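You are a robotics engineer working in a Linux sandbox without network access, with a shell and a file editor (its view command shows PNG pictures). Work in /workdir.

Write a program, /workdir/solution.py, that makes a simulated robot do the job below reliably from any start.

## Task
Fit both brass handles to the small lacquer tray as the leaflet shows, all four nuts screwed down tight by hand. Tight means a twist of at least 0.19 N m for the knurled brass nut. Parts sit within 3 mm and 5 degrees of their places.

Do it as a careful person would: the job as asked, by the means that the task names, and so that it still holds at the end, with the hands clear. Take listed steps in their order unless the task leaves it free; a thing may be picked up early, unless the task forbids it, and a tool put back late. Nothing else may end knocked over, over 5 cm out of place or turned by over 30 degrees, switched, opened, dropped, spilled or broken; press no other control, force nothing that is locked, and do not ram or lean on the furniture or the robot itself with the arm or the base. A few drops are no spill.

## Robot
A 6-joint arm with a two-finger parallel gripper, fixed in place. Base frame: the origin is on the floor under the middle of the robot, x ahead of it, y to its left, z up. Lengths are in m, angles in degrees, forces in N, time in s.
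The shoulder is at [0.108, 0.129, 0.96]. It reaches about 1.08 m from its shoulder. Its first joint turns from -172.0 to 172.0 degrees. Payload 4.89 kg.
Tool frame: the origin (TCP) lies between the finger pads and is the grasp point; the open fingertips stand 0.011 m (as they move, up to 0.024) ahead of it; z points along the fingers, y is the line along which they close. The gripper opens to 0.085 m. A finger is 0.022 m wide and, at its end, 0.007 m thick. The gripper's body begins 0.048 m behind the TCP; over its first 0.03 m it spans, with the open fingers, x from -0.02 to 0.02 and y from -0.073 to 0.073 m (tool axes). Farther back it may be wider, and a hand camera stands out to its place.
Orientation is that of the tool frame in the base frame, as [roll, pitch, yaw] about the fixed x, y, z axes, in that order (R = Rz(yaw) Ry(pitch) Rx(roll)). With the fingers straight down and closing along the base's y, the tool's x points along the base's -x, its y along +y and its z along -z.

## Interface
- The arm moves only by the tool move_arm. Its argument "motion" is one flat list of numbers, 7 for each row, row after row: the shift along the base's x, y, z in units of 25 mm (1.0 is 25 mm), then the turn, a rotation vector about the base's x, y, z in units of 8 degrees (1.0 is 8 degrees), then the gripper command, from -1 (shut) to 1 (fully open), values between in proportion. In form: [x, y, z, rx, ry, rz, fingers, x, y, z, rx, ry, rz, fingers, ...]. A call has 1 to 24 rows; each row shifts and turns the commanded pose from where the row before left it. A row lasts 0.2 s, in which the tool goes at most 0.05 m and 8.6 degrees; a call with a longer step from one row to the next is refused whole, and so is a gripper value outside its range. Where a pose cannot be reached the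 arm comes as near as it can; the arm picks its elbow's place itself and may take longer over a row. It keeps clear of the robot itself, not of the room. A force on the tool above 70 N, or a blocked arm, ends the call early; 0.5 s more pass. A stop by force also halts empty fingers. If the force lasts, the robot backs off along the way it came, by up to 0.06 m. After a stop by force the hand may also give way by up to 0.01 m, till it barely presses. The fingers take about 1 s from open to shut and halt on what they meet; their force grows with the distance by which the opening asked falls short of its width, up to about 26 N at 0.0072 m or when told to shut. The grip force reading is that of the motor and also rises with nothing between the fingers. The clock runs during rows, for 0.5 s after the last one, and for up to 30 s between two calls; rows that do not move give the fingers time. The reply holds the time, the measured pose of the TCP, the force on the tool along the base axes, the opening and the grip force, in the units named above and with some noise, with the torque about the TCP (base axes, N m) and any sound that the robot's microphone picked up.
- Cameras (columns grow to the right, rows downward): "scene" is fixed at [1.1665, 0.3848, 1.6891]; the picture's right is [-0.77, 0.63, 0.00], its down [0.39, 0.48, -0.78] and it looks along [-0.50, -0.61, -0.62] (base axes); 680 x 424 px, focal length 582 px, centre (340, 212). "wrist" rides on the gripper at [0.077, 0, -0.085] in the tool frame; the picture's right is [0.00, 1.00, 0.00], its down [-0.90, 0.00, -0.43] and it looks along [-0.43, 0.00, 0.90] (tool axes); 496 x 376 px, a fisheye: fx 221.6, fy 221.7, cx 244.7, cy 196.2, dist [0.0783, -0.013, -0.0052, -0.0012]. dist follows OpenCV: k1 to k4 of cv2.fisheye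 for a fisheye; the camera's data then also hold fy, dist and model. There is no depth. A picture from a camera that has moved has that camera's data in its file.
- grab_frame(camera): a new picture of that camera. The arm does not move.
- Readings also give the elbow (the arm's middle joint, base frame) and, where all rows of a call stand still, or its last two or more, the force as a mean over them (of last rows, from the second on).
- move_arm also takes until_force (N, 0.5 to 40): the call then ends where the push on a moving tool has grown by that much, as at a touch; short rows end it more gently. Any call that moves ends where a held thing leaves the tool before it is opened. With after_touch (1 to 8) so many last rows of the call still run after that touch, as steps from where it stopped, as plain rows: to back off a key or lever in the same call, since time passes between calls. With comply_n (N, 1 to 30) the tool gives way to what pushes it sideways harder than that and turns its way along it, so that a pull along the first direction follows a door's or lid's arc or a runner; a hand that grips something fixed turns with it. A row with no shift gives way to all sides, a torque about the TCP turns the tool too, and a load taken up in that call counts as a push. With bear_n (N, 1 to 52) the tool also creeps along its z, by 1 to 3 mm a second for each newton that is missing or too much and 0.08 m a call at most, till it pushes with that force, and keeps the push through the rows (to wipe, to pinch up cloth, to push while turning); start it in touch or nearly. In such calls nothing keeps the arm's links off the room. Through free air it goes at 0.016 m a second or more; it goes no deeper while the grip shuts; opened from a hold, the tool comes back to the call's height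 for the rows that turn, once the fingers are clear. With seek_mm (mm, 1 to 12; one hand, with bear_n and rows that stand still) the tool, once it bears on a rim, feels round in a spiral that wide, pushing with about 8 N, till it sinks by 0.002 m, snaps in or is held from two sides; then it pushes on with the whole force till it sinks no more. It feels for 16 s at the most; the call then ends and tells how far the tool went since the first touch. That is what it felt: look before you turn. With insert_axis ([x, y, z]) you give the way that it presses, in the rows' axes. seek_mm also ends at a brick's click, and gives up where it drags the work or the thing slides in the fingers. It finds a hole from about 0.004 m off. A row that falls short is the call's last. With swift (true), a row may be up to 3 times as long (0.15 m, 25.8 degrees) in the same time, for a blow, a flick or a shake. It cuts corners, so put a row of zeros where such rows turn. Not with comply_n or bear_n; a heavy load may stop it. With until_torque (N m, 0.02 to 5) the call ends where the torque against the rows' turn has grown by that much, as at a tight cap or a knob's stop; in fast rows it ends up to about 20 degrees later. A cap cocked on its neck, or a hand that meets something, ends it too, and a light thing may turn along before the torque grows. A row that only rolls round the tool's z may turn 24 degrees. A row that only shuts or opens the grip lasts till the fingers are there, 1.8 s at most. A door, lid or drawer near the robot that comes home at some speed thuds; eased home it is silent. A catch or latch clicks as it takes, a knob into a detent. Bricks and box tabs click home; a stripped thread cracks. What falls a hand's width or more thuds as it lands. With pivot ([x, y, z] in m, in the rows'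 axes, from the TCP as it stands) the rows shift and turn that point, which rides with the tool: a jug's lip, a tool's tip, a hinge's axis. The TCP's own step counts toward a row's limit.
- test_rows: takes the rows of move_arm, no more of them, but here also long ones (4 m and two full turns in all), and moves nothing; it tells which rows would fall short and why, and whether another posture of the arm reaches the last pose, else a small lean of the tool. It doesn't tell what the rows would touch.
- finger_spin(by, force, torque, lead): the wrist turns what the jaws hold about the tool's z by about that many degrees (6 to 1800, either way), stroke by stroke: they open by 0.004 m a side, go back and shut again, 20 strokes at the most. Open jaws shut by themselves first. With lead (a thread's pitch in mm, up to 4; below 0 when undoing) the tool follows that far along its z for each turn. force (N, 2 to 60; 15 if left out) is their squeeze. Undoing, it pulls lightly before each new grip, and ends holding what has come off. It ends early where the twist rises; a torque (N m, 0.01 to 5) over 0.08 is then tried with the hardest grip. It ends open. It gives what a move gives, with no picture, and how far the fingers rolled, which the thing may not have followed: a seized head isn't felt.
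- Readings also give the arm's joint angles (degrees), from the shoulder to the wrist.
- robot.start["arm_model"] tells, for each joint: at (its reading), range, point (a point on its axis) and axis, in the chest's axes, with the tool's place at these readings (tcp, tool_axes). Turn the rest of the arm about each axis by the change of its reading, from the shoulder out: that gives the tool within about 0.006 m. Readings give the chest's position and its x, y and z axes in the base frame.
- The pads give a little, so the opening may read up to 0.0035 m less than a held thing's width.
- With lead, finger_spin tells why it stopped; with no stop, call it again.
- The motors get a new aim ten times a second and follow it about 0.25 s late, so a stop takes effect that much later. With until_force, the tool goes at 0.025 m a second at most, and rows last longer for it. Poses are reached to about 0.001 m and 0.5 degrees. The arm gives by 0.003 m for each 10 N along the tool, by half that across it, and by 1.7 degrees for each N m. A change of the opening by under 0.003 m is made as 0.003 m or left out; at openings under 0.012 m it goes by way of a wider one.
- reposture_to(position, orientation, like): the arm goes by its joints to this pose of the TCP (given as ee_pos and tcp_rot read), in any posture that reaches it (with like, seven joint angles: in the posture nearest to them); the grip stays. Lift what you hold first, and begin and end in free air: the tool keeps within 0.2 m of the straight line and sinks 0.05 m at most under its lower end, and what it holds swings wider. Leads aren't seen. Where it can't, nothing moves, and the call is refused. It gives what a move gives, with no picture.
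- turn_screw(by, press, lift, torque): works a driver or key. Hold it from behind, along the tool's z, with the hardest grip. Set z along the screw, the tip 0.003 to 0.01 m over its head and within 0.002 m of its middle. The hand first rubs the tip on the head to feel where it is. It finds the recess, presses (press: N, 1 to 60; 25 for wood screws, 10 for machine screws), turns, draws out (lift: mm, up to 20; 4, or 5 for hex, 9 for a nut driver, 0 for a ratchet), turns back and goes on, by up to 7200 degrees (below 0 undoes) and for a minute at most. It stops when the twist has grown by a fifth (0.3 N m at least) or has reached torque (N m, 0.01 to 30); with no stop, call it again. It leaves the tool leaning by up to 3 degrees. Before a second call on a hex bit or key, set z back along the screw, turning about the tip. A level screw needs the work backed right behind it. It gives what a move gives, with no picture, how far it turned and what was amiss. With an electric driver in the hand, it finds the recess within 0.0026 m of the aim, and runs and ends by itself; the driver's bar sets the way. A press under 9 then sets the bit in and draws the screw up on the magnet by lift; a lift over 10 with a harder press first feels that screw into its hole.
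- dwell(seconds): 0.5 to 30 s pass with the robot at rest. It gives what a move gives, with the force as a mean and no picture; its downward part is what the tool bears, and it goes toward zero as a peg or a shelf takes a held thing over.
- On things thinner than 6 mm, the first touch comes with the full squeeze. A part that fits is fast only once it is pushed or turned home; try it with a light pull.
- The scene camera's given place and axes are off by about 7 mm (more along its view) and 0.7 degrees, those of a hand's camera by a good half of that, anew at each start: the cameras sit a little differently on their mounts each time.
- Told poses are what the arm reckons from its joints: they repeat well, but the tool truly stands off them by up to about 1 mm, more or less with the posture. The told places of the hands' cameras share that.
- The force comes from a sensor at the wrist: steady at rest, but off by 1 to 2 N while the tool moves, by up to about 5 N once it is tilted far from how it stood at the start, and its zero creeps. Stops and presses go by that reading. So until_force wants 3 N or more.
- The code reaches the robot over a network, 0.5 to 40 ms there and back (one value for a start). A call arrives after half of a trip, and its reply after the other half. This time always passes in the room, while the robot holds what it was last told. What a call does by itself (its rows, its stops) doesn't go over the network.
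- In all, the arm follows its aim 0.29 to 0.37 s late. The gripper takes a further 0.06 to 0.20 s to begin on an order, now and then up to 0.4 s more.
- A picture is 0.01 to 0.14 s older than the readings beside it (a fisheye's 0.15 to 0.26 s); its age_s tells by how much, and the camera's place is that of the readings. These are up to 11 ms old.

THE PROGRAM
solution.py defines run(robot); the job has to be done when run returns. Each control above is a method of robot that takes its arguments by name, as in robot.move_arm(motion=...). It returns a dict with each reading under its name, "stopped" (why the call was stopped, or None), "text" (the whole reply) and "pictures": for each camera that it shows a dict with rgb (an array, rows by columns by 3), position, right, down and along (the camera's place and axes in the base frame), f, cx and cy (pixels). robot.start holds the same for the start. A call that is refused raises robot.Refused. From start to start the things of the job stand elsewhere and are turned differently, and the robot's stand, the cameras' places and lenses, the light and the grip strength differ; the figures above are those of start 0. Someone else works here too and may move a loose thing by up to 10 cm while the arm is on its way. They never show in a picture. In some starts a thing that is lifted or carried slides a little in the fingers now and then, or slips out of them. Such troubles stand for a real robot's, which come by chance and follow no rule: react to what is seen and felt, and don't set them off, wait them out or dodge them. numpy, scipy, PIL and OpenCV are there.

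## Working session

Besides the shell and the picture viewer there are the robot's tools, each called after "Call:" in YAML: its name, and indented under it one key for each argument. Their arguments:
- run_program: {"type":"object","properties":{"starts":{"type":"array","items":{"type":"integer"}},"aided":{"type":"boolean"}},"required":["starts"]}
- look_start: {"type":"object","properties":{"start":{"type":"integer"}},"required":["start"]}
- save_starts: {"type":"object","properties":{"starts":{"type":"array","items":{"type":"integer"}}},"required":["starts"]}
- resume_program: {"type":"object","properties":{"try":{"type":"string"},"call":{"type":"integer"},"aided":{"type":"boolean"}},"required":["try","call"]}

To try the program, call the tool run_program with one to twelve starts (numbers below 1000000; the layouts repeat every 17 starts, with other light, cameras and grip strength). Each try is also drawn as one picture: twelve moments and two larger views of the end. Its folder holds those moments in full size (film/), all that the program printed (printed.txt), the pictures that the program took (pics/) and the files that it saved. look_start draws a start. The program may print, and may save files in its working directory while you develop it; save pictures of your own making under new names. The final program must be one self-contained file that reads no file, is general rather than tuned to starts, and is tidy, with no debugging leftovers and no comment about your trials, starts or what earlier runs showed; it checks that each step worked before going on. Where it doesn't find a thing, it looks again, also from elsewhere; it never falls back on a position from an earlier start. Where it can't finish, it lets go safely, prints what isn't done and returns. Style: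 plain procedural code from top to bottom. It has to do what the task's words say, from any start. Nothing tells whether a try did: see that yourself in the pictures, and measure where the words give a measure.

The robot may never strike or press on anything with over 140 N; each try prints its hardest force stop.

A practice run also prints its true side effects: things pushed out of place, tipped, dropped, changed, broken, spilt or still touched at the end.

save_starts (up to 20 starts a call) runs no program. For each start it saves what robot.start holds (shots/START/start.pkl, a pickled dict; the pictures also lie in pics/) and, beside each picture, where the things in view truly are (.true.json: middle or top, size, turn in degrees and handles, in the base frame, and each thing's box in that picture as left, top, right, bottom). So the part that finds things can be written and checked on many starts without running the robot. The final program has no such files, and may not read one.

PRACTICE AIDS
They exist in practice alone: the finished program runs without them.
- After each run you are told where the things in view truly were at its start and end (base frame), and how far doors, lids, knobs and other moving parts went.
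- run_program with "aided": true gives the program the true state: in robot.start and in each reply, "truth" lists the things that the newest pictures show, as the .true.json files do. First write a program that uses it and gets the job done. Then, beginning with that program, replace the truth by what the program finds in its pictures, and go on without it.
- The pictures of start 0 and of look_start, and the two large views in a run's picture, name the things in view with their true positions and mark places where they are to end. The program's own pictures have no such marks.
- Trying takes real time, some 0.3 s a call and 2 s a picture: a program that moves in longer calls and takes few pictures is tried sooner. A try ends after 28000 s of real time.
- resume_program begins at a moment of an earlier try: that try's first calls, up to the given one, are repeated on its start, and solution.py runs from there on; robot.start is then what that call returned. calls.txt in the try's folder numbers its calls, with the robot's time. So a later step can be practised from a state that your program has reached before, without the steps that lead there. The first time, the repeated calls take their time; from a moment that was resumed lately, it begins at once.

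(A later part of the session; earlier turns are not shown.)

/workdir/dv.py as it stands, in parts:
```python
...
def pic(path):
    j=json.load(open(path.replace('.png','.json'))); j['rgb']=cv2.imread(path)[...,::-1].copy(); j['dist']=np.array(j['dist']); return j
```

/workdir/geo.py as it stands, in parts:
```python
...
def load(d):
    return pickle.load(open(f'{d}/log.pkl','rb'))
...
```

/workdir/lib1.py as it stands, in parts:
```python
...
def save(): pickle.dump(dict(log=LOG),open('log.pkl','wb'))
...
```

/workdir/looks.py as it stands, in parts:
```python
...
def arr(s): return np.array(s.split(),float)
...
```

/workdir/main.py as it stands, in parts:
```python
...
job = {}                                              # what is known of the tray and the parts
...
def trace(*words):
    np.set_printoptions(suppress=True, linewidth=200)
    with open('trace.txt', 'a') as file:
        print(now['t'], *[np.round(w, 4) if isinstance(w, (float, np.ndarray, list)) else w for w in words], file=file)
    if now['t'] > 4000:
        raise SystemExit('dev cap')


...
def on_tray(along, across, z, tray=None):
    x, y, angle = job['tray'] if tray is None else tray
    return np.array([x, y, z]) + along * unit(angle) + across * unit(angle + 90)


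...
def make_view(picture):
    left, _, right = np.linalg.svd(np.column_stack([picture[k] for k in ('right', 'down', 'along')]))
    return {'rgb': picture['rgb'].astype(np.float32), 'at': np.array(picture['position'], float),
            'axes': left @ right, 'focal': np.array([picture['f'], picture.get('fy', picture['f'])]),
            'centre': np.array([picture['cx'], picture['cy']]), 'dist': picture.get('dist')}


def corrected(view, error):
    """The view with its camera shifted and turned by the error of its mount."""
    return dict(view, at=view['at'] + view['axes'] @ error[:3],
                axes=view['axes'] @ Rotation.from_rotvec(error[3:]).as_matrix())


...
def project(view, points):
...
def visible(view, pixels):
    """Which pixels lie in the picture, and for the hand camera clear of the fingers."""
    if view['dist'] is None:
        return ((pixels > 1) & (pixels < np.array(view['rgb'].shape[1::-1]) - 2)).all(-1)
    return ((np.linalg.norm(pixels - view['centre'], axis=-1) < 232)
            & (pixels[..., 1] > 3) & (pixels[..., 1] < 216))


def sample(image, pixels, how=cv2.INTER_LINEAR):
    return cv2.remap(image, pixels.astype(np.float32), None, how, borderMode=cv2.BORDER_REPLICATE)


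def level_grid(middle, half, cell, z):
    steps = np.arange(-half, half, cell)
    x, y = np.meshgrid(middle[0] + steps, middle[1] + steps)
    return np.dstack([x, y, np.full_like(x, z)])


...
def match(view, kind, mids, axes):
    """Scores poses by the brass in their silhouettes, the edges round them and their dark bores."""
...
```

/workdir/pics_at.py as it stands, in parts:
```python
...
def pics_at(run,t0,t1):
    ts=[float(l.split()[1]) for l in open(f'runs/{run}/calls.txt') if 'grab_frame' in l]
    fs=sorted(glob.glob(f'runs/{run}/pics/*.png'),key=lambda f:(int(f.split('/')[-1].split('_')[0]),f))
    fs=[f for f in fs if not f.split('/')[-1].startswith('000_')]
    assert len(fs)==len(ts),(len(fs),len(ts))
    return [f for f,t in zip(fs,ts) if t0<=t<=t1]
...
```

```bash
cd /workdir && sed -n 820,1200p solution.py
```

```text
        job['blocked'].append(pose)
        grip(robot, max(width, now['opening']) + 0.014)
        raise Setback(f"the fingers did not close on the {part['kind']}")
    job['loose'] = [other for other in job['loose'] if other is not part]
    job['held'] = {'kind': part['kind'], 'width': now['opening'], 'lean': pose[2],
                   'mid': (part['mid'] - now['tcp']) @ now['axes'] * [1, 0, 1], 'axis': part['axis'] @ now['axes']}
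    rise(robot)


def held_mid():
    return now['tcp'] + now['axes'] @ job['held']['mid']


def let_go(robot):
    width, job['held'] = job['held']['width'], None
    grip(robot, width + 0.016)


def set_down(robot, place, yaw, lean):
    """Lowers the held part till it is borne with its middle near a place, and lets it go."""
    held = job['held']
    clearance = 0.04 if held['kind'] == 'bar' else 0.02
    travel(robot, pose_with(held['mid'], place + clearance * UP, yaw, lean))
    if not creep(robot, -0.02 - clearance, step=0.0015):
        raise Setback(f"nothing bears the {held['kind']}")
    part = {'kind': held['kind'], 'mid': held_mid(), 'axis': now['axes'] @ held['axis'], 'fill': 1}
    trace('  set', part['mid'] - place, now['ft_force'])
    job['loose'].append(part)
    let_go(robot)
    rise(robot)
    return part


def bench(but=None):
    """A free spot on the tray's floor."""
    spots = [on_tray(-0.03, across, FLOOR_Z) for across in (0, 0.055, -0.055)]
    others = [part['mid'] for part in job['loose'] if part is not but] + [pose[0] for pose in job['blocked']]
    return max(spots, key=lambda spot: min([np.linalg.norm((other - spot)[:2]) for other in others] + [0.05]))


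def set_on_bench(robot, lean):
    """Sets the held part on the bench; if it lies, then with its top toward the tray's left end."""
    held, angle = job['held'], job['tray'][2]
    axis = hand(0, lean) @ held['axis']
    place = bench() + foot_depth(held['kind'], axis[None])[0] * UP
    if abs(axis[2]) < 0.7 and lean < 50:
        wanted = angle - heading(axis) + np.array([0] if held['kind'] == 'nut' else [0, 180])
    else:
        wanted = np.array([angle + 90 + 90 * np.sign(lean)])
    options = [(abs(wrap(yaw - wanted)).min() / 100 + abs(wrap(yaw - angle - 90)) / 1000, held['width'],
                [pose_with(held['mid'], place, yaw, lean)])
               for yaw in wanted[0] + np.arange(0, 360, 180 if held['kind'] == 'bar' else 30)]
    return set_down(robot, place, choose(robot, options, obstacles())[0][1], lean)


def best_grasp(robot, part):
    """The grasp of a loose post or nut that keeps best clear of its neighbours."""
    lying, options = abs(part['axis'][2]) < 0.7, []
    for turn in np.arange(0, 360, 90 if lying else 15):
        yaw = heading(part['axis']) + turn
        for lean in (0, 15, -15, 30, -30, 45, -45):
            for shift in (0, -0.005, 0.005) if lying or lean == 0 else (0,):
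                pose = grasp_pose(part, yaw, lean)[0] + shift * unit(yaw), yaw, lean
                repeats = sum(np.exp(-np.linalg.norm(old[0] - pose[0]) / 0.015) for old in job['blocked']
                              if abs(wrap(2 * (old[1] - yaw))) < 80)
                ends_on = lying and turn % 180 != 0
                cost = abs(lean) / 20 + abs(shift) * 150 + abs(twist_of_wrist(pose)) / 300 + 2 * ends_on + 4 * repeats
                options.append((cost, grip_width(part, yaw) + 0.014, [pose]))
    return choose(robot, options, obstacles(part))[0]


def fetch_upright(robot, kind, yaw, lean):
    """Brings a post or nut to the bench, stands it up there and takes it, centred, with a lean."""
    part = next_part(robot, kind)
    for _ in range(8):
        look_at(robot, part)
        angle, axis = job['tray'][2], part['axis']
        if kind == 'post' and axis[2] < 0.7 and axis @ unit(angle) < 0:
            part['axis'] = axis = -axis
        on_bench = np.linalg.norm((part['mid'] - bench(part))[:2]) < 0.03
        if on_bench and axis[2] > 0.7:
            part.update(axis=UP, mid=np.array([*part['mid'][:2], FLOOR_Z + foot_depth(kind, UP[None])[0]]))
            height, radius = PROFILE[kind][1]
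            view = photo(robot, pose_with(job['camera'], part['mid'] + 0.21 * UP, yaw, lean))
            middle, shown = find_circle(view, part['mid'] + height * UP, radius, 0.003)
            trace('  circle', middle - part['mid'], float(shown))
            if shown > 0.4:
                part['mid'][:2] = middle[:2]
            take(robot, part, grasp_pose(part, yaw, lean))
            return
        if on_bench and (axis[2] < -0.7 or abs(wrap(heading(axis) - angle)) < 25):
            take(robot, part, grasp_pose(part, angle if axis[2] < -0.7 else heading(axis), -40))
            part = set_on_bench(robot, 50)
        else:
            pose = best_grasp(robot, part)
            take(robot, part, pose)
            check_tray(robot)
            part = set_on_bench(robot, pose[2])
    raise Setback(f'the {kind} would not stand upright')


# ---------------------------------------------------------------- the steps of the leaflet

def stud_posture(robot, kind, corner):
    """The yaw and lean for work on a stud, and how far the hand can swing to either side there."""
    part, options = fitted_part(kind, corner), []
    for lean in (0, 20, 30, 40):
        swing, best = (30, 180) if lean else (60, 90)
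        for turn in range(90, 240, 30):
            sides = (0, -swing, swing) if kind == 'nut' else (0,)
            options.append((lean / 20 + abs(turn - best) / 100, 0.04,
                            [grasp_pose(part, job['tray'][2] + turn + side, lean) for side in sides]))
    points = obstacles()
    poses = choose(robot, options, points[np.linalg.norm((points - part['mid'])[:, :2], axis=1) > 0.05])
    return poses[0][1], poses[0][2], poses[-1][1] - poses[0][1]


def taps_on_stud(robot, corner, yaw, lean):
    """Lowers the held post or nut onto a stud at spot after spot.

    Yields how far it got past the stud's top, and the force with which it bears there.
    """
    held = job['held']
    foot = held['mid'] + held['axis'] * PROFILE[held['kind']][0, 0]
    check_corner(robot, corner)
    stud = on_tray(*STUD * corner, STUD_Z + 0.012)
    travel(robot, pose_with(foot, stud, yaw, lean))
    spots = [0.0012 * (i * unit(yaw) + j * unit(yaw + 60)) for i in range(-3, 4) for j in range(-3, 4)]
    likeliest, lowest = np.zeros(3), STUD_Z - 0.0003
    for _ in range(19):
        spot = spots.pop(np.argmin([np.linalg.norm(spot - likeliest) + np.linalg.norm(spot) / 4 for spot in spots]))
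        settle(robot, pose_with(foot, stud + spot, yaw, lean), foot)
        free = now['ft_force'][2]
        touched = creep(robot, STUD_Z - 0.01 - stud[2])
        height = (now['tcp'] + now['axes'] @ foot)[2]
        trace('  tap', spot[:2] * 1000, touched, height, now['ft_force'], free)
        yield STUD_Z - height, now['ft_force'][2] - free
        if height < lowest:                           # the chamfer lets it sink more near the stud's axis
            likeliest, lowest = spot, height
        stud[2] = max(height, STUD_Z) + 0.005
        drive(robot, rows_through([at_height(now['pose'], pose_with(foot, stud, yaw, lean)[0][2])]))
    raise Setback(f"the {held['kind']} did not find its stud")


def fit_post(robot, corner):
    yaw, lean, _ = stud_posture(robot, 'post', corner)
    fetch_upright(robot, 'post', yaw, lean)
    for depth, _ in taps_on_stud(robot, corner, yaw, lean):
        if depth > 0.004:
            break
    for _ in range(3):                                # rubbing on the stud may stop it early
        if not creep(robot, FITTED_Z['post'] - 0.008 - held_mid()[2], step=0.0015):
            raise Setback('the post went down beside its stud')
        if held_mid()[2] < FITTED_Z['post'] + 0.004:
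            break
    trace('  seat', held_mid(), now['ft_force'])
    let_go(robot)
    creep(robot, grasp_pose(fitted_part('post', corner), yaw, lean)[0][2] - now['tcp'][2], step=0.002)
    grip(robot, SHUT)
    stands = abs(now['opening'] - WIDTH['post']) < 0.004
    grip(robot, WIDTH['post'] + 0.016)
    if not stands:
        raise Setback('the post does not stand on its stud')
    job['fitted'].append(('post', corner))


def measure_held_bar(robot, lean):
    """Finds the hole at the camera's end of the held bar; gives the two holes in the tool frame."""
    held = job['held']
    forward = hand(0, lean).T @ unit(0)
    guess = held_mid() + now['axes'] @ forward * STUD[1] + 0.005 * UP
    hole, shown = find_circle(photo(robot), guess, 0.0049, 0.008)
    trace('  hole', (hole - guess) @ now['axes'], float(shown))
    if shown < 0.3:
        raise Setback('the hole of the bar is not where it should be')
    held['mid'] = held['mid'] + (hole - guess) @ now['axes']
    return held['mid'] + np.outer([STUD[1], -STUD[1]], forward)


def feel_bar(robot, bar, yaw, lean):
    """The height of a bar's middle, felt with the shut fingers."""
    rise(robot)
    grip(robot, SHUT)
    travel(robot, at_height(grasp_pose(bar, yaw, lean), max(bar['mid'][2], 0.79) + 0.03 + tip_depth(lean)))
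    creep(robot, -0.06, step=0.0015)
    return now['tcp'][2] - tip_depth(lean) - 0.0065


def fit_bar(robot, end):
    goal = fitted_part('bar', end)
    options = [(lean, 0.032, [grasp_pose(goal, job['tray'][2] + 90, lean)]) for lean in (0, 20, 30, 35, 40, 45)]
    lean = choose(robot, options, obstacles())[0][2]
    bar = next_part(robot, 'bar')
    look_at(robot, bar)
    options = [(abs(wrap(yaw - job['tray'][2] - 90)) / 100, 0.032, [grasp_pose(bar, yaw, lean)])
               for yaw in heading(bar['axis']) + np.array([0, 180])]
    pose = choose(robot, options, obstacles(bar))[0]
    bar['mid'][2] = feel_bar(robot, bar, *pose[1:])
    trace('  loose bar', bar['mid'])
    take(robot, bar, grasp_pose(bar, *pose[1:]))
    check_tray(robot, 0.09 * end[0], 0)
    held, goal, yaw = job['held'], fitted_part('bar', end), job['tray'][2] + 90
    travel(robot, at_height(pose_with(held['mid'], goal['mid'], yaw, lean), TRAVEL_Z))
    holes = measure_held_bar(robot, lean)
    travel(robot, pose_with(held['mid'], goal['mid'] + 0.031 * UP, yaw, lean))
    tries = [(0, 0, 0), (1, 0, 0), (-1, 0, 0), (0, 1, 1), (0, -1, -1), (0, 0, 1), (0, 0, -1), (2, 0, 0), (-2, 0, 0),
             (1, 1, 1), (1, -1, -1), (-1, 1, 1), (-1, -1, -1), (0, 1, -1), (0, -1, 1)]
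    for lengthwise, near, far in 0.0013 * np.array(tries):
        place = goal['mid'] + lengthwise * unit(yaw) + (near + far) / 2 * unit(yaw + 90) + 0.031 * UP
        settle(robot, pose_with(held['mid'], place, yaw + np.degrees((near - far) / 2 / STUD[1]), lean), holes)
        touched = creep(robot, -0.04)
        trace('  bar', lengthwise, near, far, touched, held_mid(), now['ft_force'], now['ft_torque'])
        if touched and held_mid()[2] < FITTED_Z['bar'] + 0.009:
            break
        drive(robot, rows_through([at_height(now['pose'], now['tcp'][2] + place[2] - held_mid()[2])], step=0.01))
    else:
        raise Setback('the bar did not go over its studs')
    if held_mid()[2] > FITTED_Z['bar'] + 0.002:      # rubbing on the studs may stop it early
        creep(robot, -0.012)
    let_go(robot)
    height = feel_bar(robot, goal, yaw, lean)
    trace('  bar height', height)
    if abs(height - FITTED_Z['bar']) > 0.004:
        goal['mid'][2] = height
        rise(robot)
        take(robot, goal, grasp_pose(goal, yaw, lean))
        raise Setback('the bar does not lie on its posts')
    job['fitted'].append(('bar', end))


def start_nut(robot, corner, yaw, lean):
    """Presses a nut lightly on a stud and turns it a little, till the thread holds it against a pull."""
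    fetch_upright(robot, 'nut', yaw, lean)
    for _, bearing in taps_on_stud(robot, corner, yaw, lean):
        moves = [(3, turn) for turn in (0, 0, 6, 12, 18, 24, 30, 30)] + [(0, 30)] * 2
        drive(robot, rows_through([pose_with(job['held']['mid'], held_mid() - GIVE * (push - bearing) * UP, yaw - turn, lean)
                                   for push, turn in moves]))
        trace('  turned', held_mid(), now['ft_force'])
        if creep(robot, 0.005, force=4):
            break
    trace('  engaged', held_mid(), now['ft_force'])
    let_go(robot)
    job['fitted'].append(('nut', corner))


def twist_on(point):
    """The torque about the upright through a point."""
    return (np.array(now['ft_torque']) + np.cross(now['tcp'] - point, now['ft_force']))[2]


def tighten(robot, corner, yaw, lean, swing):
    """Turns a nut down stroke by stroke till it withstands the twist asked for over three strokes."""
    nut, slack, gripped, idle = fitted_part('nut', corner), WIDTH['nut'] + 0.012, [], []
    grip(robot, slack)
    for turned in np.arange(0, 3000, 2 * swing):
        to_go = max(0, THREAD - PITCH * turned / 360)
        nut['mid'][2] = FITTED_Z['nut'] + to_go
        stroke = [grasp_pose(nut, yaw + side, lean) for side in np.linspace(swing, -swing, int(swing / 3.5) + 1)]
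        drive(robot, rows_through([pose for pose in stroke[::-1] if wrap(pose[1] - now['pose'][1]) > 0] or stroke[:1]))
        grip(robot, SHUT)
        if abs(now['opening'] - WIDTH['nut']) > 0.004:
            grip(robot, slack)
            job['fitted'].remove(('nut', corner))
            raise Setback('the nut is no longer on its stud')
        drive(robot, rows_through(stroke[1:]))
        gripped.append(twist_on(nut['mid']))
        force = np.array(now['ft_force'])
        grip(robot, slack)
        idle.append(twist_on(nut['mid']))
        twists = np.array(gripped[-3:]) - np.median(idle[-7:])
        trace('  stroke', turned, twists[-1], idle[-1], force - now['ft_force'], now['opening'])
        nut['mid'][:2] += 0.00008 * (force - now['ft_force'])[:2]     # a side force shows where its axis is
        if to_go == 0 and twists.min() > TIGHT * 0.7 and twists.mean() > TIGHT + 0.01:
            return twists.mean()
    raise Setback('the nut does not come tight')


def fit_nut(robot, corner):
    yaw, lean, swing = stud_posture(robot, 'nut', corner)
    if ('nut', corner) in job['fitted']:
        check_corner(robot, corner)
        pose = grasp_pose(fitted_part('nut', corner), yaw, lean)
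        travel(robot, at_height(pose, pose[0][2] + 0.006))
    else:
        start_nut(robot, corner, yaw, lean)
    print(f'A nut holds {tighten(robot, corner, yaw, lean, swing):.2f} N m.')


def free_hand(robot):
    """Sets whatever is held down in the tray and lifts the hand clear."""
    rise(robot)
    if job['held']:
        set_on_bench(robot, job['held']['lean'])
    grip(robot, OPEN)


def attempt(robot, step, place):
    """Does a step, tidying up and looking round anew after each setback; True if it got done."""
    for count in range(6):
        try:
            if 'tray' not in job:
                locate_tray(robot)
                survey(robot, wide=False)
            elif count:
                follow_tray(robot)
                free_hand(robot)
                survey(robot, wide=True)
            step(robot, place)
            return True
        except (Setback, robot.Refused) as reason:
            print('Setback:', reason)
            trace('SETBACK', reason)
    return False


def run(robot):
    note(robot.start)
    job['camera error'] = np.zeros(6)
    job.update(home=now['tcp'], room=now['tcp'], column=np.array(robot.start['arm_model']['point'][0][:2]), width=OPEN,
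               held=None, loose=[], fitted=[], tried=[], blocked=[], clutter=np.empty((0, 3)))
    corners = {'near left': (1, 1), 'far left': (1, -1), 'far right': (-1, -1), 'near right': (-1, 1)}
    steps = [(fit_post, corner, f'the {name} post') for name, corner in corners.items()]
    steps += [(fit_bar, (1, 0), 'the left bar'), (fit_bar, (-1, 0), 'the right bar')]
    steps += [(fit_nut, corner, f'the {name} nut') for name, corner in corners.items()]
    undone = []
    for step, place, name in steps:
        blocked = undone and not all(other.endswith('nut') for other in undone)
        trace('STEP', name)
        if blocked or not attempt(robot, step, place):
            undone.append(name)
    try:
        free_hand(robot)
        rise(robot, 1.05)
    except (Setback, robot.Refused) as reason:
        print('Setback:', reason)
    print('Not done: ' + ', '.join(undone) if undone else 'Both handles are fitted and all four nuts are tight.')
```

```bash
cd /workdir && cat t7.py; echo ------; cat t8.py; echo -----; cat dv.py; echo ----; cat looks.py; echo ----; cat pics_at.py; echo; cat dev_tail.py; ls runs | tail -30
```

```text
from looks import *
from PIL import Image
run='025_start24'
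c=[c for c in cases(run) if abs(c[1]-75)<1][0]
_,t,kind,mid,axis,fill,tr,err=c
S.job.update({'tray':tr,'first tray':tr,'loose':[],'fitted':[],'blocked':[],'column':np.array([.06,0])})
V=[S.corrected(S.make_view(pic(f)),err) for f in pics_at(run,45,63.7)]
middle=S.on_tray(.365,0,0,tr); half=.33/2+.16
S.prepare(V,middle,half,[])
cl=S.find_clutter(V,middle,half); S.job['clutter']=cl
part={'kind':'post','mid':mid,'axis':axis/np.linalg.norm(axis)}
near=cl[np.linalg.norm((cl-mid)[:,:2],axis=1)<.06]
V2=S.corrected(S.make_view(pic(pics_at(run,64,76)[1])),err)
im=cv2.resize(V2['rgb'].astype(np.uint8),None,fx=5,fy=5,interpolation=cv2.INTER_CUBIC)
for p in S.project(V2,near): cv2.circle(im,(int(p[0]*5+2),int(p[1]*5+2)),2,(0,255,0),-1)
pts=S.obstacles()
for turn in (0,90):
  for lean in (0,15,-15,30,-30):
    pose=S.grasp_pose(part,S.heading(axis)+turn,lean)
    row=[]
    for sh in (-.006,0,.006):
        q=(pose[0]+sh*S.unit(pose[1]),*pose[1:])
        row.append(round(S.crowding([q],S.grip_width(part,pose[1])+.014,pts),1))
    print(round(pose[1]),lean,row)
for turn,col in ((0,(255,0,0)),(90,(0,0,255))):
    pose=S.grasp_pose(part,S.heading(axis)+turn,0); h=S.grip_width(part,pose[1])/2+.007
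    for s in (-1,1):
        q=np.array([[x,s*y,0] for x,y in((-.011,h),(.011,h),(.011,h+.008),(-.011,h+.008))])@S.hand(pose[1],0).T+[*pose[0][:2],.784]
        cv2.polylines(im,[(S.project(V2,q)*5+2).astype(np.int32)],True,col,1)
u=S.project(V2,mid)*5
Image.fromarray(im[max(0,int(u[1])-300):int(u[1])+300,int(u[0])-300:int(u[0])+400]).save('t.png')
------
from looks import *
import time
from itertools import product
run='026_start22'
c=cases(run)[0]; tr,err=c[6],c[7]
print(tr)
for f in pics_at(run,1140,1146)+pics_at(run,1010,1046)+pics_at(run,1255,1330)[-2:]:
    V=S.corrected(S.make_view(pic(f)),err)
    old=np.array([*V['at'][:2],tr[2]+7])+[0,-.05,0]
    t=time.time()
    shifts=np.arange(-.12,.121,.03)
    fits=[S.fit_rim([V],old+s,(.02,.008,.004)) for s in product(shifts,shifts,(-12,0,12))]
    b=max(fits,key=lambda f:f[1])
    wrong=max([f[1] for f in fits if np.linalg.norm((f[0]-tr)[:2])>.005],default=0)
    print(f[-14:],S.tray_coords(V['at'],tr).round(2),V['at'][2].round(2),(b[0]-tr).round(4),b[1],'wrong',wrong,round(time.time()-t,1))
-----
import json,glob,numpy as np,cv2,importlib
import solution as S
S.now['t']=0
def pic(path):
    j=json.load(open(path.replace('.png','.json'))); j['rgb']=cv2.imread(path)[...,::-1].copy(); j['dist']=np.array(j['dist']); return j
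----
from dv import *
from pics_at import pics_at
import re,sys
np.set_printoptions(suppress=True,linewidth=200,precision=4)
def arr(s): return np.array(s.split(),float)
def cases(run):
    out=[]
    for l in open(f'runs/{run}/trace.txt'):
        m=re.match(r'([\d.]+) tray \[(.*)\]',l)
        if m: a=arr(m[2]); tr,err=a[:3],a[3:]
        m=re.match(r'([\d.]+) look (post|nut) \[(.*?)\] \[(.*?)\] (\S+)',l)
        if m: out.append((run,float(m[1]),m[2],arr(m[3]),arr(m[4]),float(m[5]),tr,err))
    return out
def replay(c):
    run,t,kind,mid,axis,fill,tr,err=c
    S.job.update({'tray':tr,'first tray':tr,'loose':[],'fitted':[]})
    V=[S.corrected(S.make_view(pic(f)),err) for f in pics_at(run,0,t+.15)[-3:]]
    S.prepare(V,mid,.1,[]); p=S.fit_part(V,mid)
    return V,p
def line(c):
    V,p=replay(c); run,t,kind,mid,axis,fill,tr,err=c
    where='B' if (abs(S.tray_coords(mid))<S.RIM).all() else ' '
    if p is None: return f'{run} {t} {kind} NONE'
    flag='  <<<' if p['kind']!=kind or (abs if kind=='post' else float)(p['axis']@axis)<.9 else ''
    return f"{run} {t:7.1f} {where} {p['kind']:4} {(1000*(p['mid']-mid)).round(1)} {p['axis'].round(2)} was {axis} fill {p['fill']:.2f} ({fill:.2f}){flag}"
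if __name__=='__main__':
    from multiprocessing import Pool
    cs=[c for r in sys.argv[2:] for c in cases(r) if sys.argv[1] in (c[2],'all')]
    for l in Pool(2).imap(line,cs): print(l)
----
import sys,glob,re
# usage: pics_at.py run t0 t1 -> picture files grabbed in that time span
def pics_at(run,t0,t1):
    ts=[float(l.split()[1]) for l in open(f'runs/{run}/calls.txt') if 'grab_frame' in l]
    fs=sorted(glob.glob(f'runs/{run}/pics/*.png'),key=lambda f:(int(f.split('/')[-1].split('_')[0]),f))
    fs=[f for f in fs if not f.split('/')[-1].startswith('000_')]
    assert len(fs)==len(ts),(len(fs),len(ts))
    return [f for f,t in zip(fs,ts) if t0<=t<=t1]
if __name__=='__main__':
    print(*pics_at(sys.argv[1],float(sys.argv[2]),float(sys.argv[3])))



_take, _state = take, {'n': 0, 'nut': 0}
def take(robot, part, pose):
    _take(robot, part, pose)
    rng = np.random.default_rng(int(abs(job['first tray'][0]) * 1e5) + _state['n'])
    if part['kind'] == 'bar' and _state['n'] < 1:
        _state['n'] += 1
        shift = rng.uniform(-0.13, 0.03) * unit(job['tray'][2]) + rng.uniform(-0.02, 0.02) * unit(job['tray'][2] + 90)
        travel(robot, (at_height(now['pose'], TRAVEL_Z)[0] + shift, now['pose'][1] + rng.uniform(-25, 25), now['pose'][2]))
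        creep(robot, -0.05, step=0.003)
        trace('DEV drop', held_mid())
        grip(robot, 0.05)
        job['held'] = None
        raise Setback('dev drop')
    if part['kind'] == 'nut' and _state['nut'] < 1:
        _state['nut'] += 1
        job['tray'] = job['tray'] + np.array([*rng.uniform(-0.06, 0.06, 2), rng.uniform(-8, 8)])
        trace('DEV tray', job['tray'])
022_start31
022_start4
023_start31
024_start31
025_start18
025_start19
025_start24
025_start26
025_start30
025_start32
025_start46
025_start48
026_start17
026_start20
026_start21
026_start22
026_start23
026_start25
026_start27
026_start28
026_start33
026_start41
026_start43
026_start63
027_start35
027_start37
027_start40
027_start45
027_start46
027_start48
```

View /workdir/start0/pics/000_scene.png

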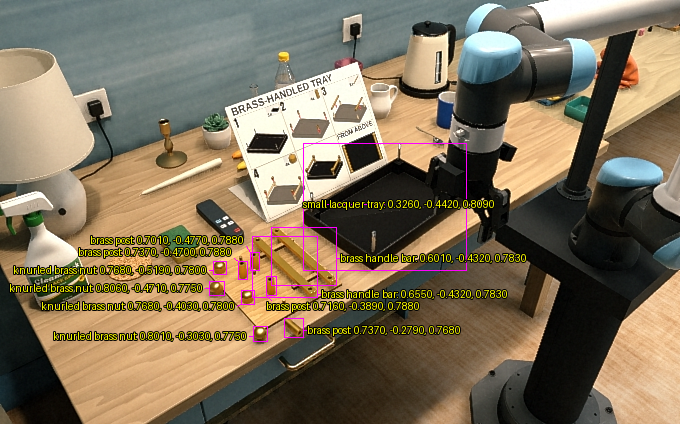

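```bash
cd /workdir && nproc && for r in runs/025_* runs/026_* runs/027_*; do n=$(grep -c SETBACK $r/trace.txt); echo "$r $n"; done; grep -E "SETBACK|STEP|found|DEV|tray \[" runs/027_start37/trace.txt | cut -c1-170 | head -70
```

```text
2
runs/025_start18 0
runs/025_start19 1
runs/025_start24 2
runs/025_start26 6
runs/025_start30 2
runs/025_start32 3
runs/025_start46 1
runs/025_start48 1
runs/026_start17 0
runs/026_start20 0
runs/026_start21 2
runs/026_start22 2
runs/026_start23 0
runs/026_start25 8
runs/026_start27 1
runs/026_start28 0
runs/026_start33 0
runs/026_start41 0
runs/026_start43 0
runs/026_start63 1
runs/027_start35 17
runs/027_start37 7
runs/027_start40 2
runs/027_start45 2
runs/027_start46 3
runs/027_start48 7
0.0 STEP the near left post
44.2 tray [ 0.2157 -0.5358 -1.411  -0.0014  0.0044 -0.0005 -0.0012  0.0022  0.0081] 274
64.6 found bar [ 0.5556 -0.5318  0.783 ] [0. 1. 0.] 1.4438
64.6 found bar [ 0.5016 -0.5318  0.783 ] [0. 1. 0.] 1.4212
64.6 found nut [ 0.6685 -0.6184  0.7795] [-0.05  0.01  1.  ] 0.8689
64.6 found nut [ 0.6686 -0.5604  0.7791] [ 0.01 -0.02  1.  ] 0.8313
64.6 found nut [ 0.6938 -0.4014  0.7744] [0.   0.19 0.98] 0.6633
64.6 found nut [ 0.706  -0.4541  0.7743] [ 0.26 -0.11  0.96] 0.7342
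64.6 found post [ 0.6458 -0.4804  0.7888] [-0.   -0.01  1.  ] 0.6008
64.6 found post [ 0.6749 -0.5184  0.7889] [-0.   -0.01  1.  ] 0.5598
64.6 found post [ 0.6529 -0.6612  0.7803] [0.01 0.05 1.  ] 0.4656
64.6 found post [ 0.5894 -0.4175  0.788 ] [ 0.01 -0.02  1.  ] 0.5377
183.6 STEP the far left post
293.3 STEP the far right post
406.4 STEP the near right post
517.6 STEP the left bar
570.5 DEV drop [ 0.5187 -0.5267  0.8618]
571.9 SETBACK dev drop
623.6 found bar [ 0.5017 -0.5327  0.783 ] [0. 1. 0.] 1.4162
623.6 found bar [ 0.6017 -0.5267  0.783 ] [0. 1. 0.] 0.8889
623.6 found nut [ 0.6939 -0.4015  0.7742] [-0.05  0.11  0.99] 0.6742
623.6 found nut [ 0.6687 -0.6186  0.7797] [-0.02 -0.03  1.  ] 0.8393
623.6 found nut [ 0.6688 -0.5606  0.779 ] [-0.01 -0.02  1.  ] 0.797
623.6 found nut [ 0.7063 -0.4544  0.7741] [ 0.25 -0.14  0.96] 0.7206
729.3 STEP the right bar
737.3 SETBACK the bar is no longer where it was
790.0 found bar [ 0.6017 -0.5267  0.783 ] [0. 1. 0.] 0.8898
790.0 found nut [ 0.6687 -0.6183  0.78  ] [-0.05 -0.01  1.  ] 0.8581
790.0 found nut [ 0.6688 -0.5605  0.7795] [-0.03 -0.04  1.  ] 0.7978
790.0 found nut [ 0.694  -0.4016  0.7745] [-0.05  0.11  0.99] 0.6609
790.0 found nut [ 0.7065 -0.4543  0.7743] [ 0.23 -0.16  0.96] 0.7161
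817.3 SETBACK the bar is no longer where it was
869.1 found bar [ 0.6017 -0.5267  0.783 ] [0. 1. 0.] 0.876
869.1 found nut [ 0.6687 -0.6188  0.7795] [-0.05 -0.03  1.  ] 0.8503
869.1 found nut [ 0.6941 -0.4014  0.774 ] [-0.03  0.16  0.99] 0.6634
869.1 found nut [ 0.6689 -0.5605  0.7796] [-0.02 -0.01  1.  ] 0.7902
869.1 found nut [ 0.7063 -0.4544  0.7742] [ 0.21 -0.15  0.97] 0.7358
898.3 SETBACK the bar is no longer where it was
950.4 found bar [ 0.6017 -0.5267  0.783 ] [0. 1. 0.] 0.9049
950.4 found nut [ 0.6686 -0.6185  0.7798] [-0.05 -0.02  1.  ] 0.8621
950.4 found nut [ 0.6939 -0.4016  0.7745] [-0.03  0.15  0.99] 0.6556
950.4 found nut [ 0.6688 -0.5604  0.7792] [-0.03 -0.02  1.  ] 0.8078
950.4 found nut [ 0.7062 -0.4544  0.7746] [ 0.17 -0.15  0.97] 0.7334
982.9 SETBACK the bar is no longer where it was
1035.3 found bar [ 0.6017 -0.5267  0.783 ] [0. 1. 0.] 0.8889
1035.3 found nut [ 0.6688 -0.6187  0.7793] [-0.04 -0.01  1.  ] 0.8644
1035.3 found nut [ 0.6688 -0.5605  0.7793] [-0.    0.01  1.  ] 0.8056
1035.3 found nut [ 0.6939 -0.4017  0.7746] [-0.05  0.14  0.99] 0.6538
1035.3 found nut [ 0.7064 -0.4544  0.7744] [ 0.23 -0.16  0.96] 0.7538
1073.8 SETBACK the bar is no longer where it was
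1125.9 found bar [ 0.6017 -0.5267  0.783 ] [0. 1. 0.] 0.8773
1125.9 found nut [ 0.6938 -0.4017  0.7747] [-0.03  0.15  0.99] 0.6433
1125.9 found nut [ 0.6688 -0.6186  0.7795] [-0.03 -0.01  1.  ] 0.8405
1125.9 found nut [ 0.6687 -0.5604  0.7793] [-0.01 -0.02  1.  ] 0.7996
1125.9 found nut [ 0.7062 -0.4546  0.7747] [ 0.21 -0.15  0.97] 0.7327
1159.9 SETBACK the bar is no longer where it was
1159.9 STEP the near left nut
1159.9 STEP the far left nut
1159.9 STEP the far right nut
1159.9 STEP the near right nut
```

```bash
cd /workdir && ls shots | head -30; ls shots/0 shots/0/pics; python3 -c "
import json
d=json.load(open('shots/0/pics/000_scene.true.json')); print(json.dumps(d)[:3000])"
```

```text
0
1
10
11
12
13
14
15
16
2
3
4
5
6
7
8
9
shots/0:
pics
start.pkl

shots/0/pics:
000_scene.json
000_scene.png
000_scene.true.json
000_wrist.json
000_wrist.png
000_wrist.true.json
{"time_s": 0.0, "things": [{"name": "small lacquer tray", "centre": [0.326, -0.442, 0.809], "size": [0.36, 0.24, 0.098], "yaw": -175.0, "tilt": 0, "foot_top_z": [0.76, 0.858], "box": [303, 143, 466, 270]}, {"name": "brass post", "centre": [0.737, -0.47, 0.788], "size": [0.018, 0.018, 0.04], "yaw": 90.0, "tilt": 0, "foot_top_z": [0.768, 0.808], "box": [238, 261, 247, 279]}, {"name": "brass post", "centre": [0.737, -0.279, 0.768], "size": [0.018, 0.018, 0.04], "yaw": 5.0, "tilt": 90, "foot_top_z": [0.757, 0.78], "box": [284, 318, 303, 337]}, {"name": "brass post", "centre": [0.716, -0.389, 0.788], "size": [0.018, 0.018, 0.04], "yaw": 35.0, "tilt": 0, "foot_top_z": [0.768, 0.808], "box": [266, 276, 276, 295]}, {"name": "brass post", "centre": [0.701, -0.477, 0.788], "size": [0.018, 0.018, 0.04], "yaw": 56.0, "tilt": 0, "foot_top_z": [0.768, 0.808], "box": [250, 252, 259, 270]}, {"name": "brass handle bar",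 "centre": [0.655, -0.432, 0.783], "size": [0.018, 0.23, 0.01], "yaw": 180.0, "tilt": 0, "foot_top_z": [0.778, 0.788], "box": [252, 236, 317, 297]}, {"name": "brass handle bar", "centre": [0.601, -0.432, 0.783], "size": [0.018, 0.23, 0.01], "yaw": 180.0, "tilt": 0, "foot_top_z": [0.778, 0.788], "box": [271, 227, 336, 285]}, {"name": "knurled brass nut", "centre": [0.801, -0.303, 0.775], "size": [0.026, 0.026, 0.024], "yaw": 25.0, "tilt": 23, "foot_top_z": [0.758, 0.792], "box": [253, 326, 267, 341]}, {"name": "knurled brass nut", "centre": [0.768, -0.403, 0.78], "size": [0.026, 0.026, 0.024], "yaw": 0.0, "tilt": 0, "foot_top_z": [0.768, 0.791], "box": [241, 290, 254, 304]}, {"name": "knurled brass nut", "centre": [0.806, -0.471, 0.775], "size": [0.026, 0.026, 0.024], "yaw": -157.0, "tilt": 24, "foot_top_z": [0.758, 0.793], "box": [209, 281, 224, 295]}, {"name": "knurled brass nut", "centre": [0.768, -0.519, 0.78], "size": [0.026, 0.026, 0.024], "yaw": 0.0, "tilt": 0, "foot_top_z": [0.768, 0.791], "box": [213, 261, 226, 274]}]}
```

```bash
cd /workdir && cat > wide.py <<'EOF'
from looks import *
from PIL import Image
def surveys(run):
    out=[];last=0;fitted=[];cur=None
    corners={'near left':(1,1),'far left':(1,-1),'far right':(-1,-1),'near right':(-1,1),'left':(1,0),'right':(-1,0)}
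    for l in open(f'runs/{run}/trace.txt'):
        w=l.split(); t=float(w[0])
        m=re.match(r'([\d.]+) tray \[(.*)\]',l)
        if m: a=arr(m[2]); tr,err=a[:3],a[3:]
        if w[1]=='STEP':
            if cur: fitted=fitted+[cur]
            cur=(w[-1],corners[' '.join(w[3:-1])])
        if w[1]=='found':
            if not out or out[-1][1]!=t: out.append((run,t,last,tr,err,list(fitted)))
        else: last=t
    return out
def views(s):
    run,t,t0,tr,err,fitted=s
    V=[S.corrected(S.make_view(pic(f)),err) for f in pics_at(run,t0,t+.15) if 'wrist' in f]
    return [v for v in V if abs(v['at'][2]-1.035)<.03]
def setup(s):
    run,t,t0,tr,err,fitted=s
    S.job.update({'tray':tr,'first tray':tr,'loose':[],'fitted':fitted,'blocked':[],'column':np.array([.06,0])})
def top(V,middle,half,z,cell=.001):
    grid=S.level_grid(middle,half,cell,z); tot=0;cnt=0
    for v in V:
        px=S.project(v,grid); d=np.linalg.norm((grid-v['at'])[...,:2],axis=2)
        w=(S.visible(v,px)&(d<.3))*np.exp(-(d/.06)**2)+1e-30
        tot=tot+S.sample(v['rgb'],px)*w[...,None]; cnt=cnt+w
    return (tot/cnt[...,None]).astype(np.uint8)[::-1]
if __name__=='__main__':
    for r in sys.argv[1:]:
        for s in surveys(r): print(s[0],s[1],s[2],len(views(s)),len(s[5]))
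EOF
python3 wide.py 027_start37 027_start35 027_start48 026_start25 026_start22
python3 - <<'EOF'
import sys; sys.path.insert(0,'/workdir')
from wide import *
s=surveys('027_start37')[2]; setup(s); V=views(s)
m=S.on_tray(.25,0,0); im=top(V,m,.5,.777)
Image.fromarray(im[150:850]).save('t.png')
EOF
```

```text
027_start37 64.6 44.2 8 0
027_start37 623.6 575.4 23 4
027_start37 790.0 741.5 23 5
027_start37 869.1 821.6 23 5
027_start37 950.4 902.6 23 5
027_start37 1035.3 987.5 23 5
027_start37 1125.9 1078.3 23 5
027_start35 64.8 43.8 8 0
027_start35 354.9 302.1 25 1
027_start35 454.8 402.1 25 1
027_start35 685.6 633.2 25 2
027_start35 780.9 729.5 25 2
027_start35 875.4 823.9 25 2
027_start35 1222.9 1170.7 25 4
027_start35 1622.8 1564.7 24 4
027_start35 2055.6 1997.8 24 5
027_start35 2300.4 2244.9 24 6
027_start35 2943.0 2890.1 25 8
027_start35 3052.3 2999.8 25 8
027_start35 3364.0 3311.9 25 9
027_start35 3472.5 3420.1 25 9
027_start35 3582.0 3529.4 25 9
027_start35 3694.0 3641.7 25 9
027_start35 3805.8 3753.5 25 9
027_start48 63.3 43.2 8 0
027_start48 378.2 321.2 24 2
027_start48 656.3 599.5 24 3
027_start48 924.9 868.2 24 4
027_start48 1030.2 973.0 24 4
027_start48 1176.7 1120.3 24 4
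027_start48 1659.8 1597.7 23 5
027_start48 1891.5 1832.0 23 6
026_start25 65.2 44.2 8 0
026_start25 476.4 436.4 18 3
026_start25 614.3 574.7 18 3
026_start22 62.4 42.5 8 0
026_start22 1182.2 1145.8 16 7
```

View /workdir/t.png

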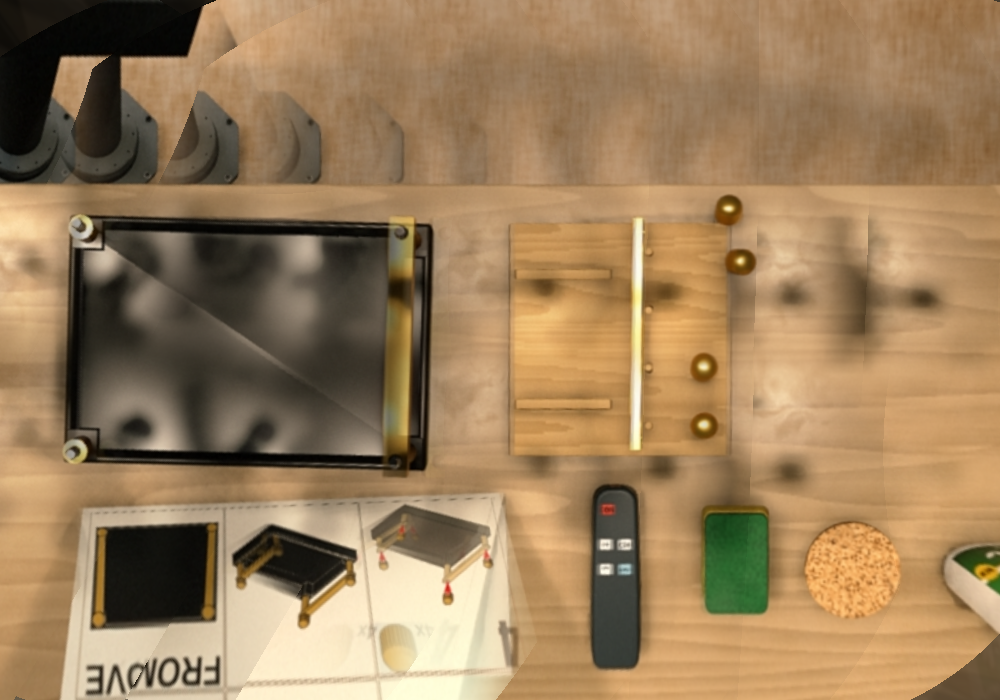

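```bash
cd /workdir && grep -H SETBACK runs/025_*/trace.txt runs/026_*/trace.txt | sed 's/runs\///;s/\/trace.txt//' | cut -c1-140; echo; grep -H "SETBACK.*slipped" runs/027_*/trace.txt runs/02[1-4]_*/trace.txt| sed 's/runs\///;s/\/trace.txt//' | cut -c1-140
```

```text
025_start19:1375.2 SETBACK the nut did not find its stud
025_start24:95.4 SETBACK something is in the way of the fingers at the post
025_start24:402.9 SETBACK something is in the way of the fingers at the post
025_start26:1440.8 SETBACK no pose for it is within reach
025_start26:1480.1 SETBACK no pose for it is within reach
025_start26:1526.6 SETBACK no pose for it is within reach
025_start26:1574.0 SETBACK no pose for it is within reach
025_start26:1622.1 SETBACK no pose for it is within reach
025_start26:1667.1 SETBACK no pose for it is within reach
025_start30:572.4 SETBACK the bar slipped out of the fingers
025_start30:1346.6 SETBACK the nut slipped out of the fingers
025_start32:64.0 SETBACK no pose for it is within reach
025_start32:426.2 SETBACK the post slipped out of the fingers
025_start32:672.5 SETBACK the post slipped out of the fingers
025_start46:1846.6 SETBACK the nut did not find its stud
025_start48:912.0 SETBACK the bar did not go over its studs
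026_start21:638.6 SETBACK the bar slipped out of the fingers
026_start21:1826.3 SETBACK the nut slipped out of the fingers
026_start22:952.3 SETBACK the fingers did not close on the nut
026_start22:1139.5 SETBACK the tray was not found
026_start25:433.3 SETBACK the post slipped out of the fingers
026_start25:570.8 SETBACK the post slipped out of the fingers
026_start25:1853.2 SETBACK the nut slipped out of the fingers
026_start25:1944.4 SETBACK no loose nut is in sight
026_start25:2045.5 SETBACK no loose nut is in sight
026_start25:2144.0 SETBACK no loose nut is in sight
026_start25:2245.2 SETBACK no loose nut is in sight
026_start25:2346.8 SETBACK no loose nut is in sight
026_start27:111.5 SETBACK the post slipped out of the fingers
026_start63:95.9 SETBACK the post slipped out of the fingers

027_start35:299.4 SETBACK the post slipped out of the fingers
027_start35:2887.2 SETBACK the nut slipped out of the fingers
027_start48:318.2 SETBACK the post slipped out of the fingersgrep: runs/02[1-4]_*/trace.txt: No such file or directory
```

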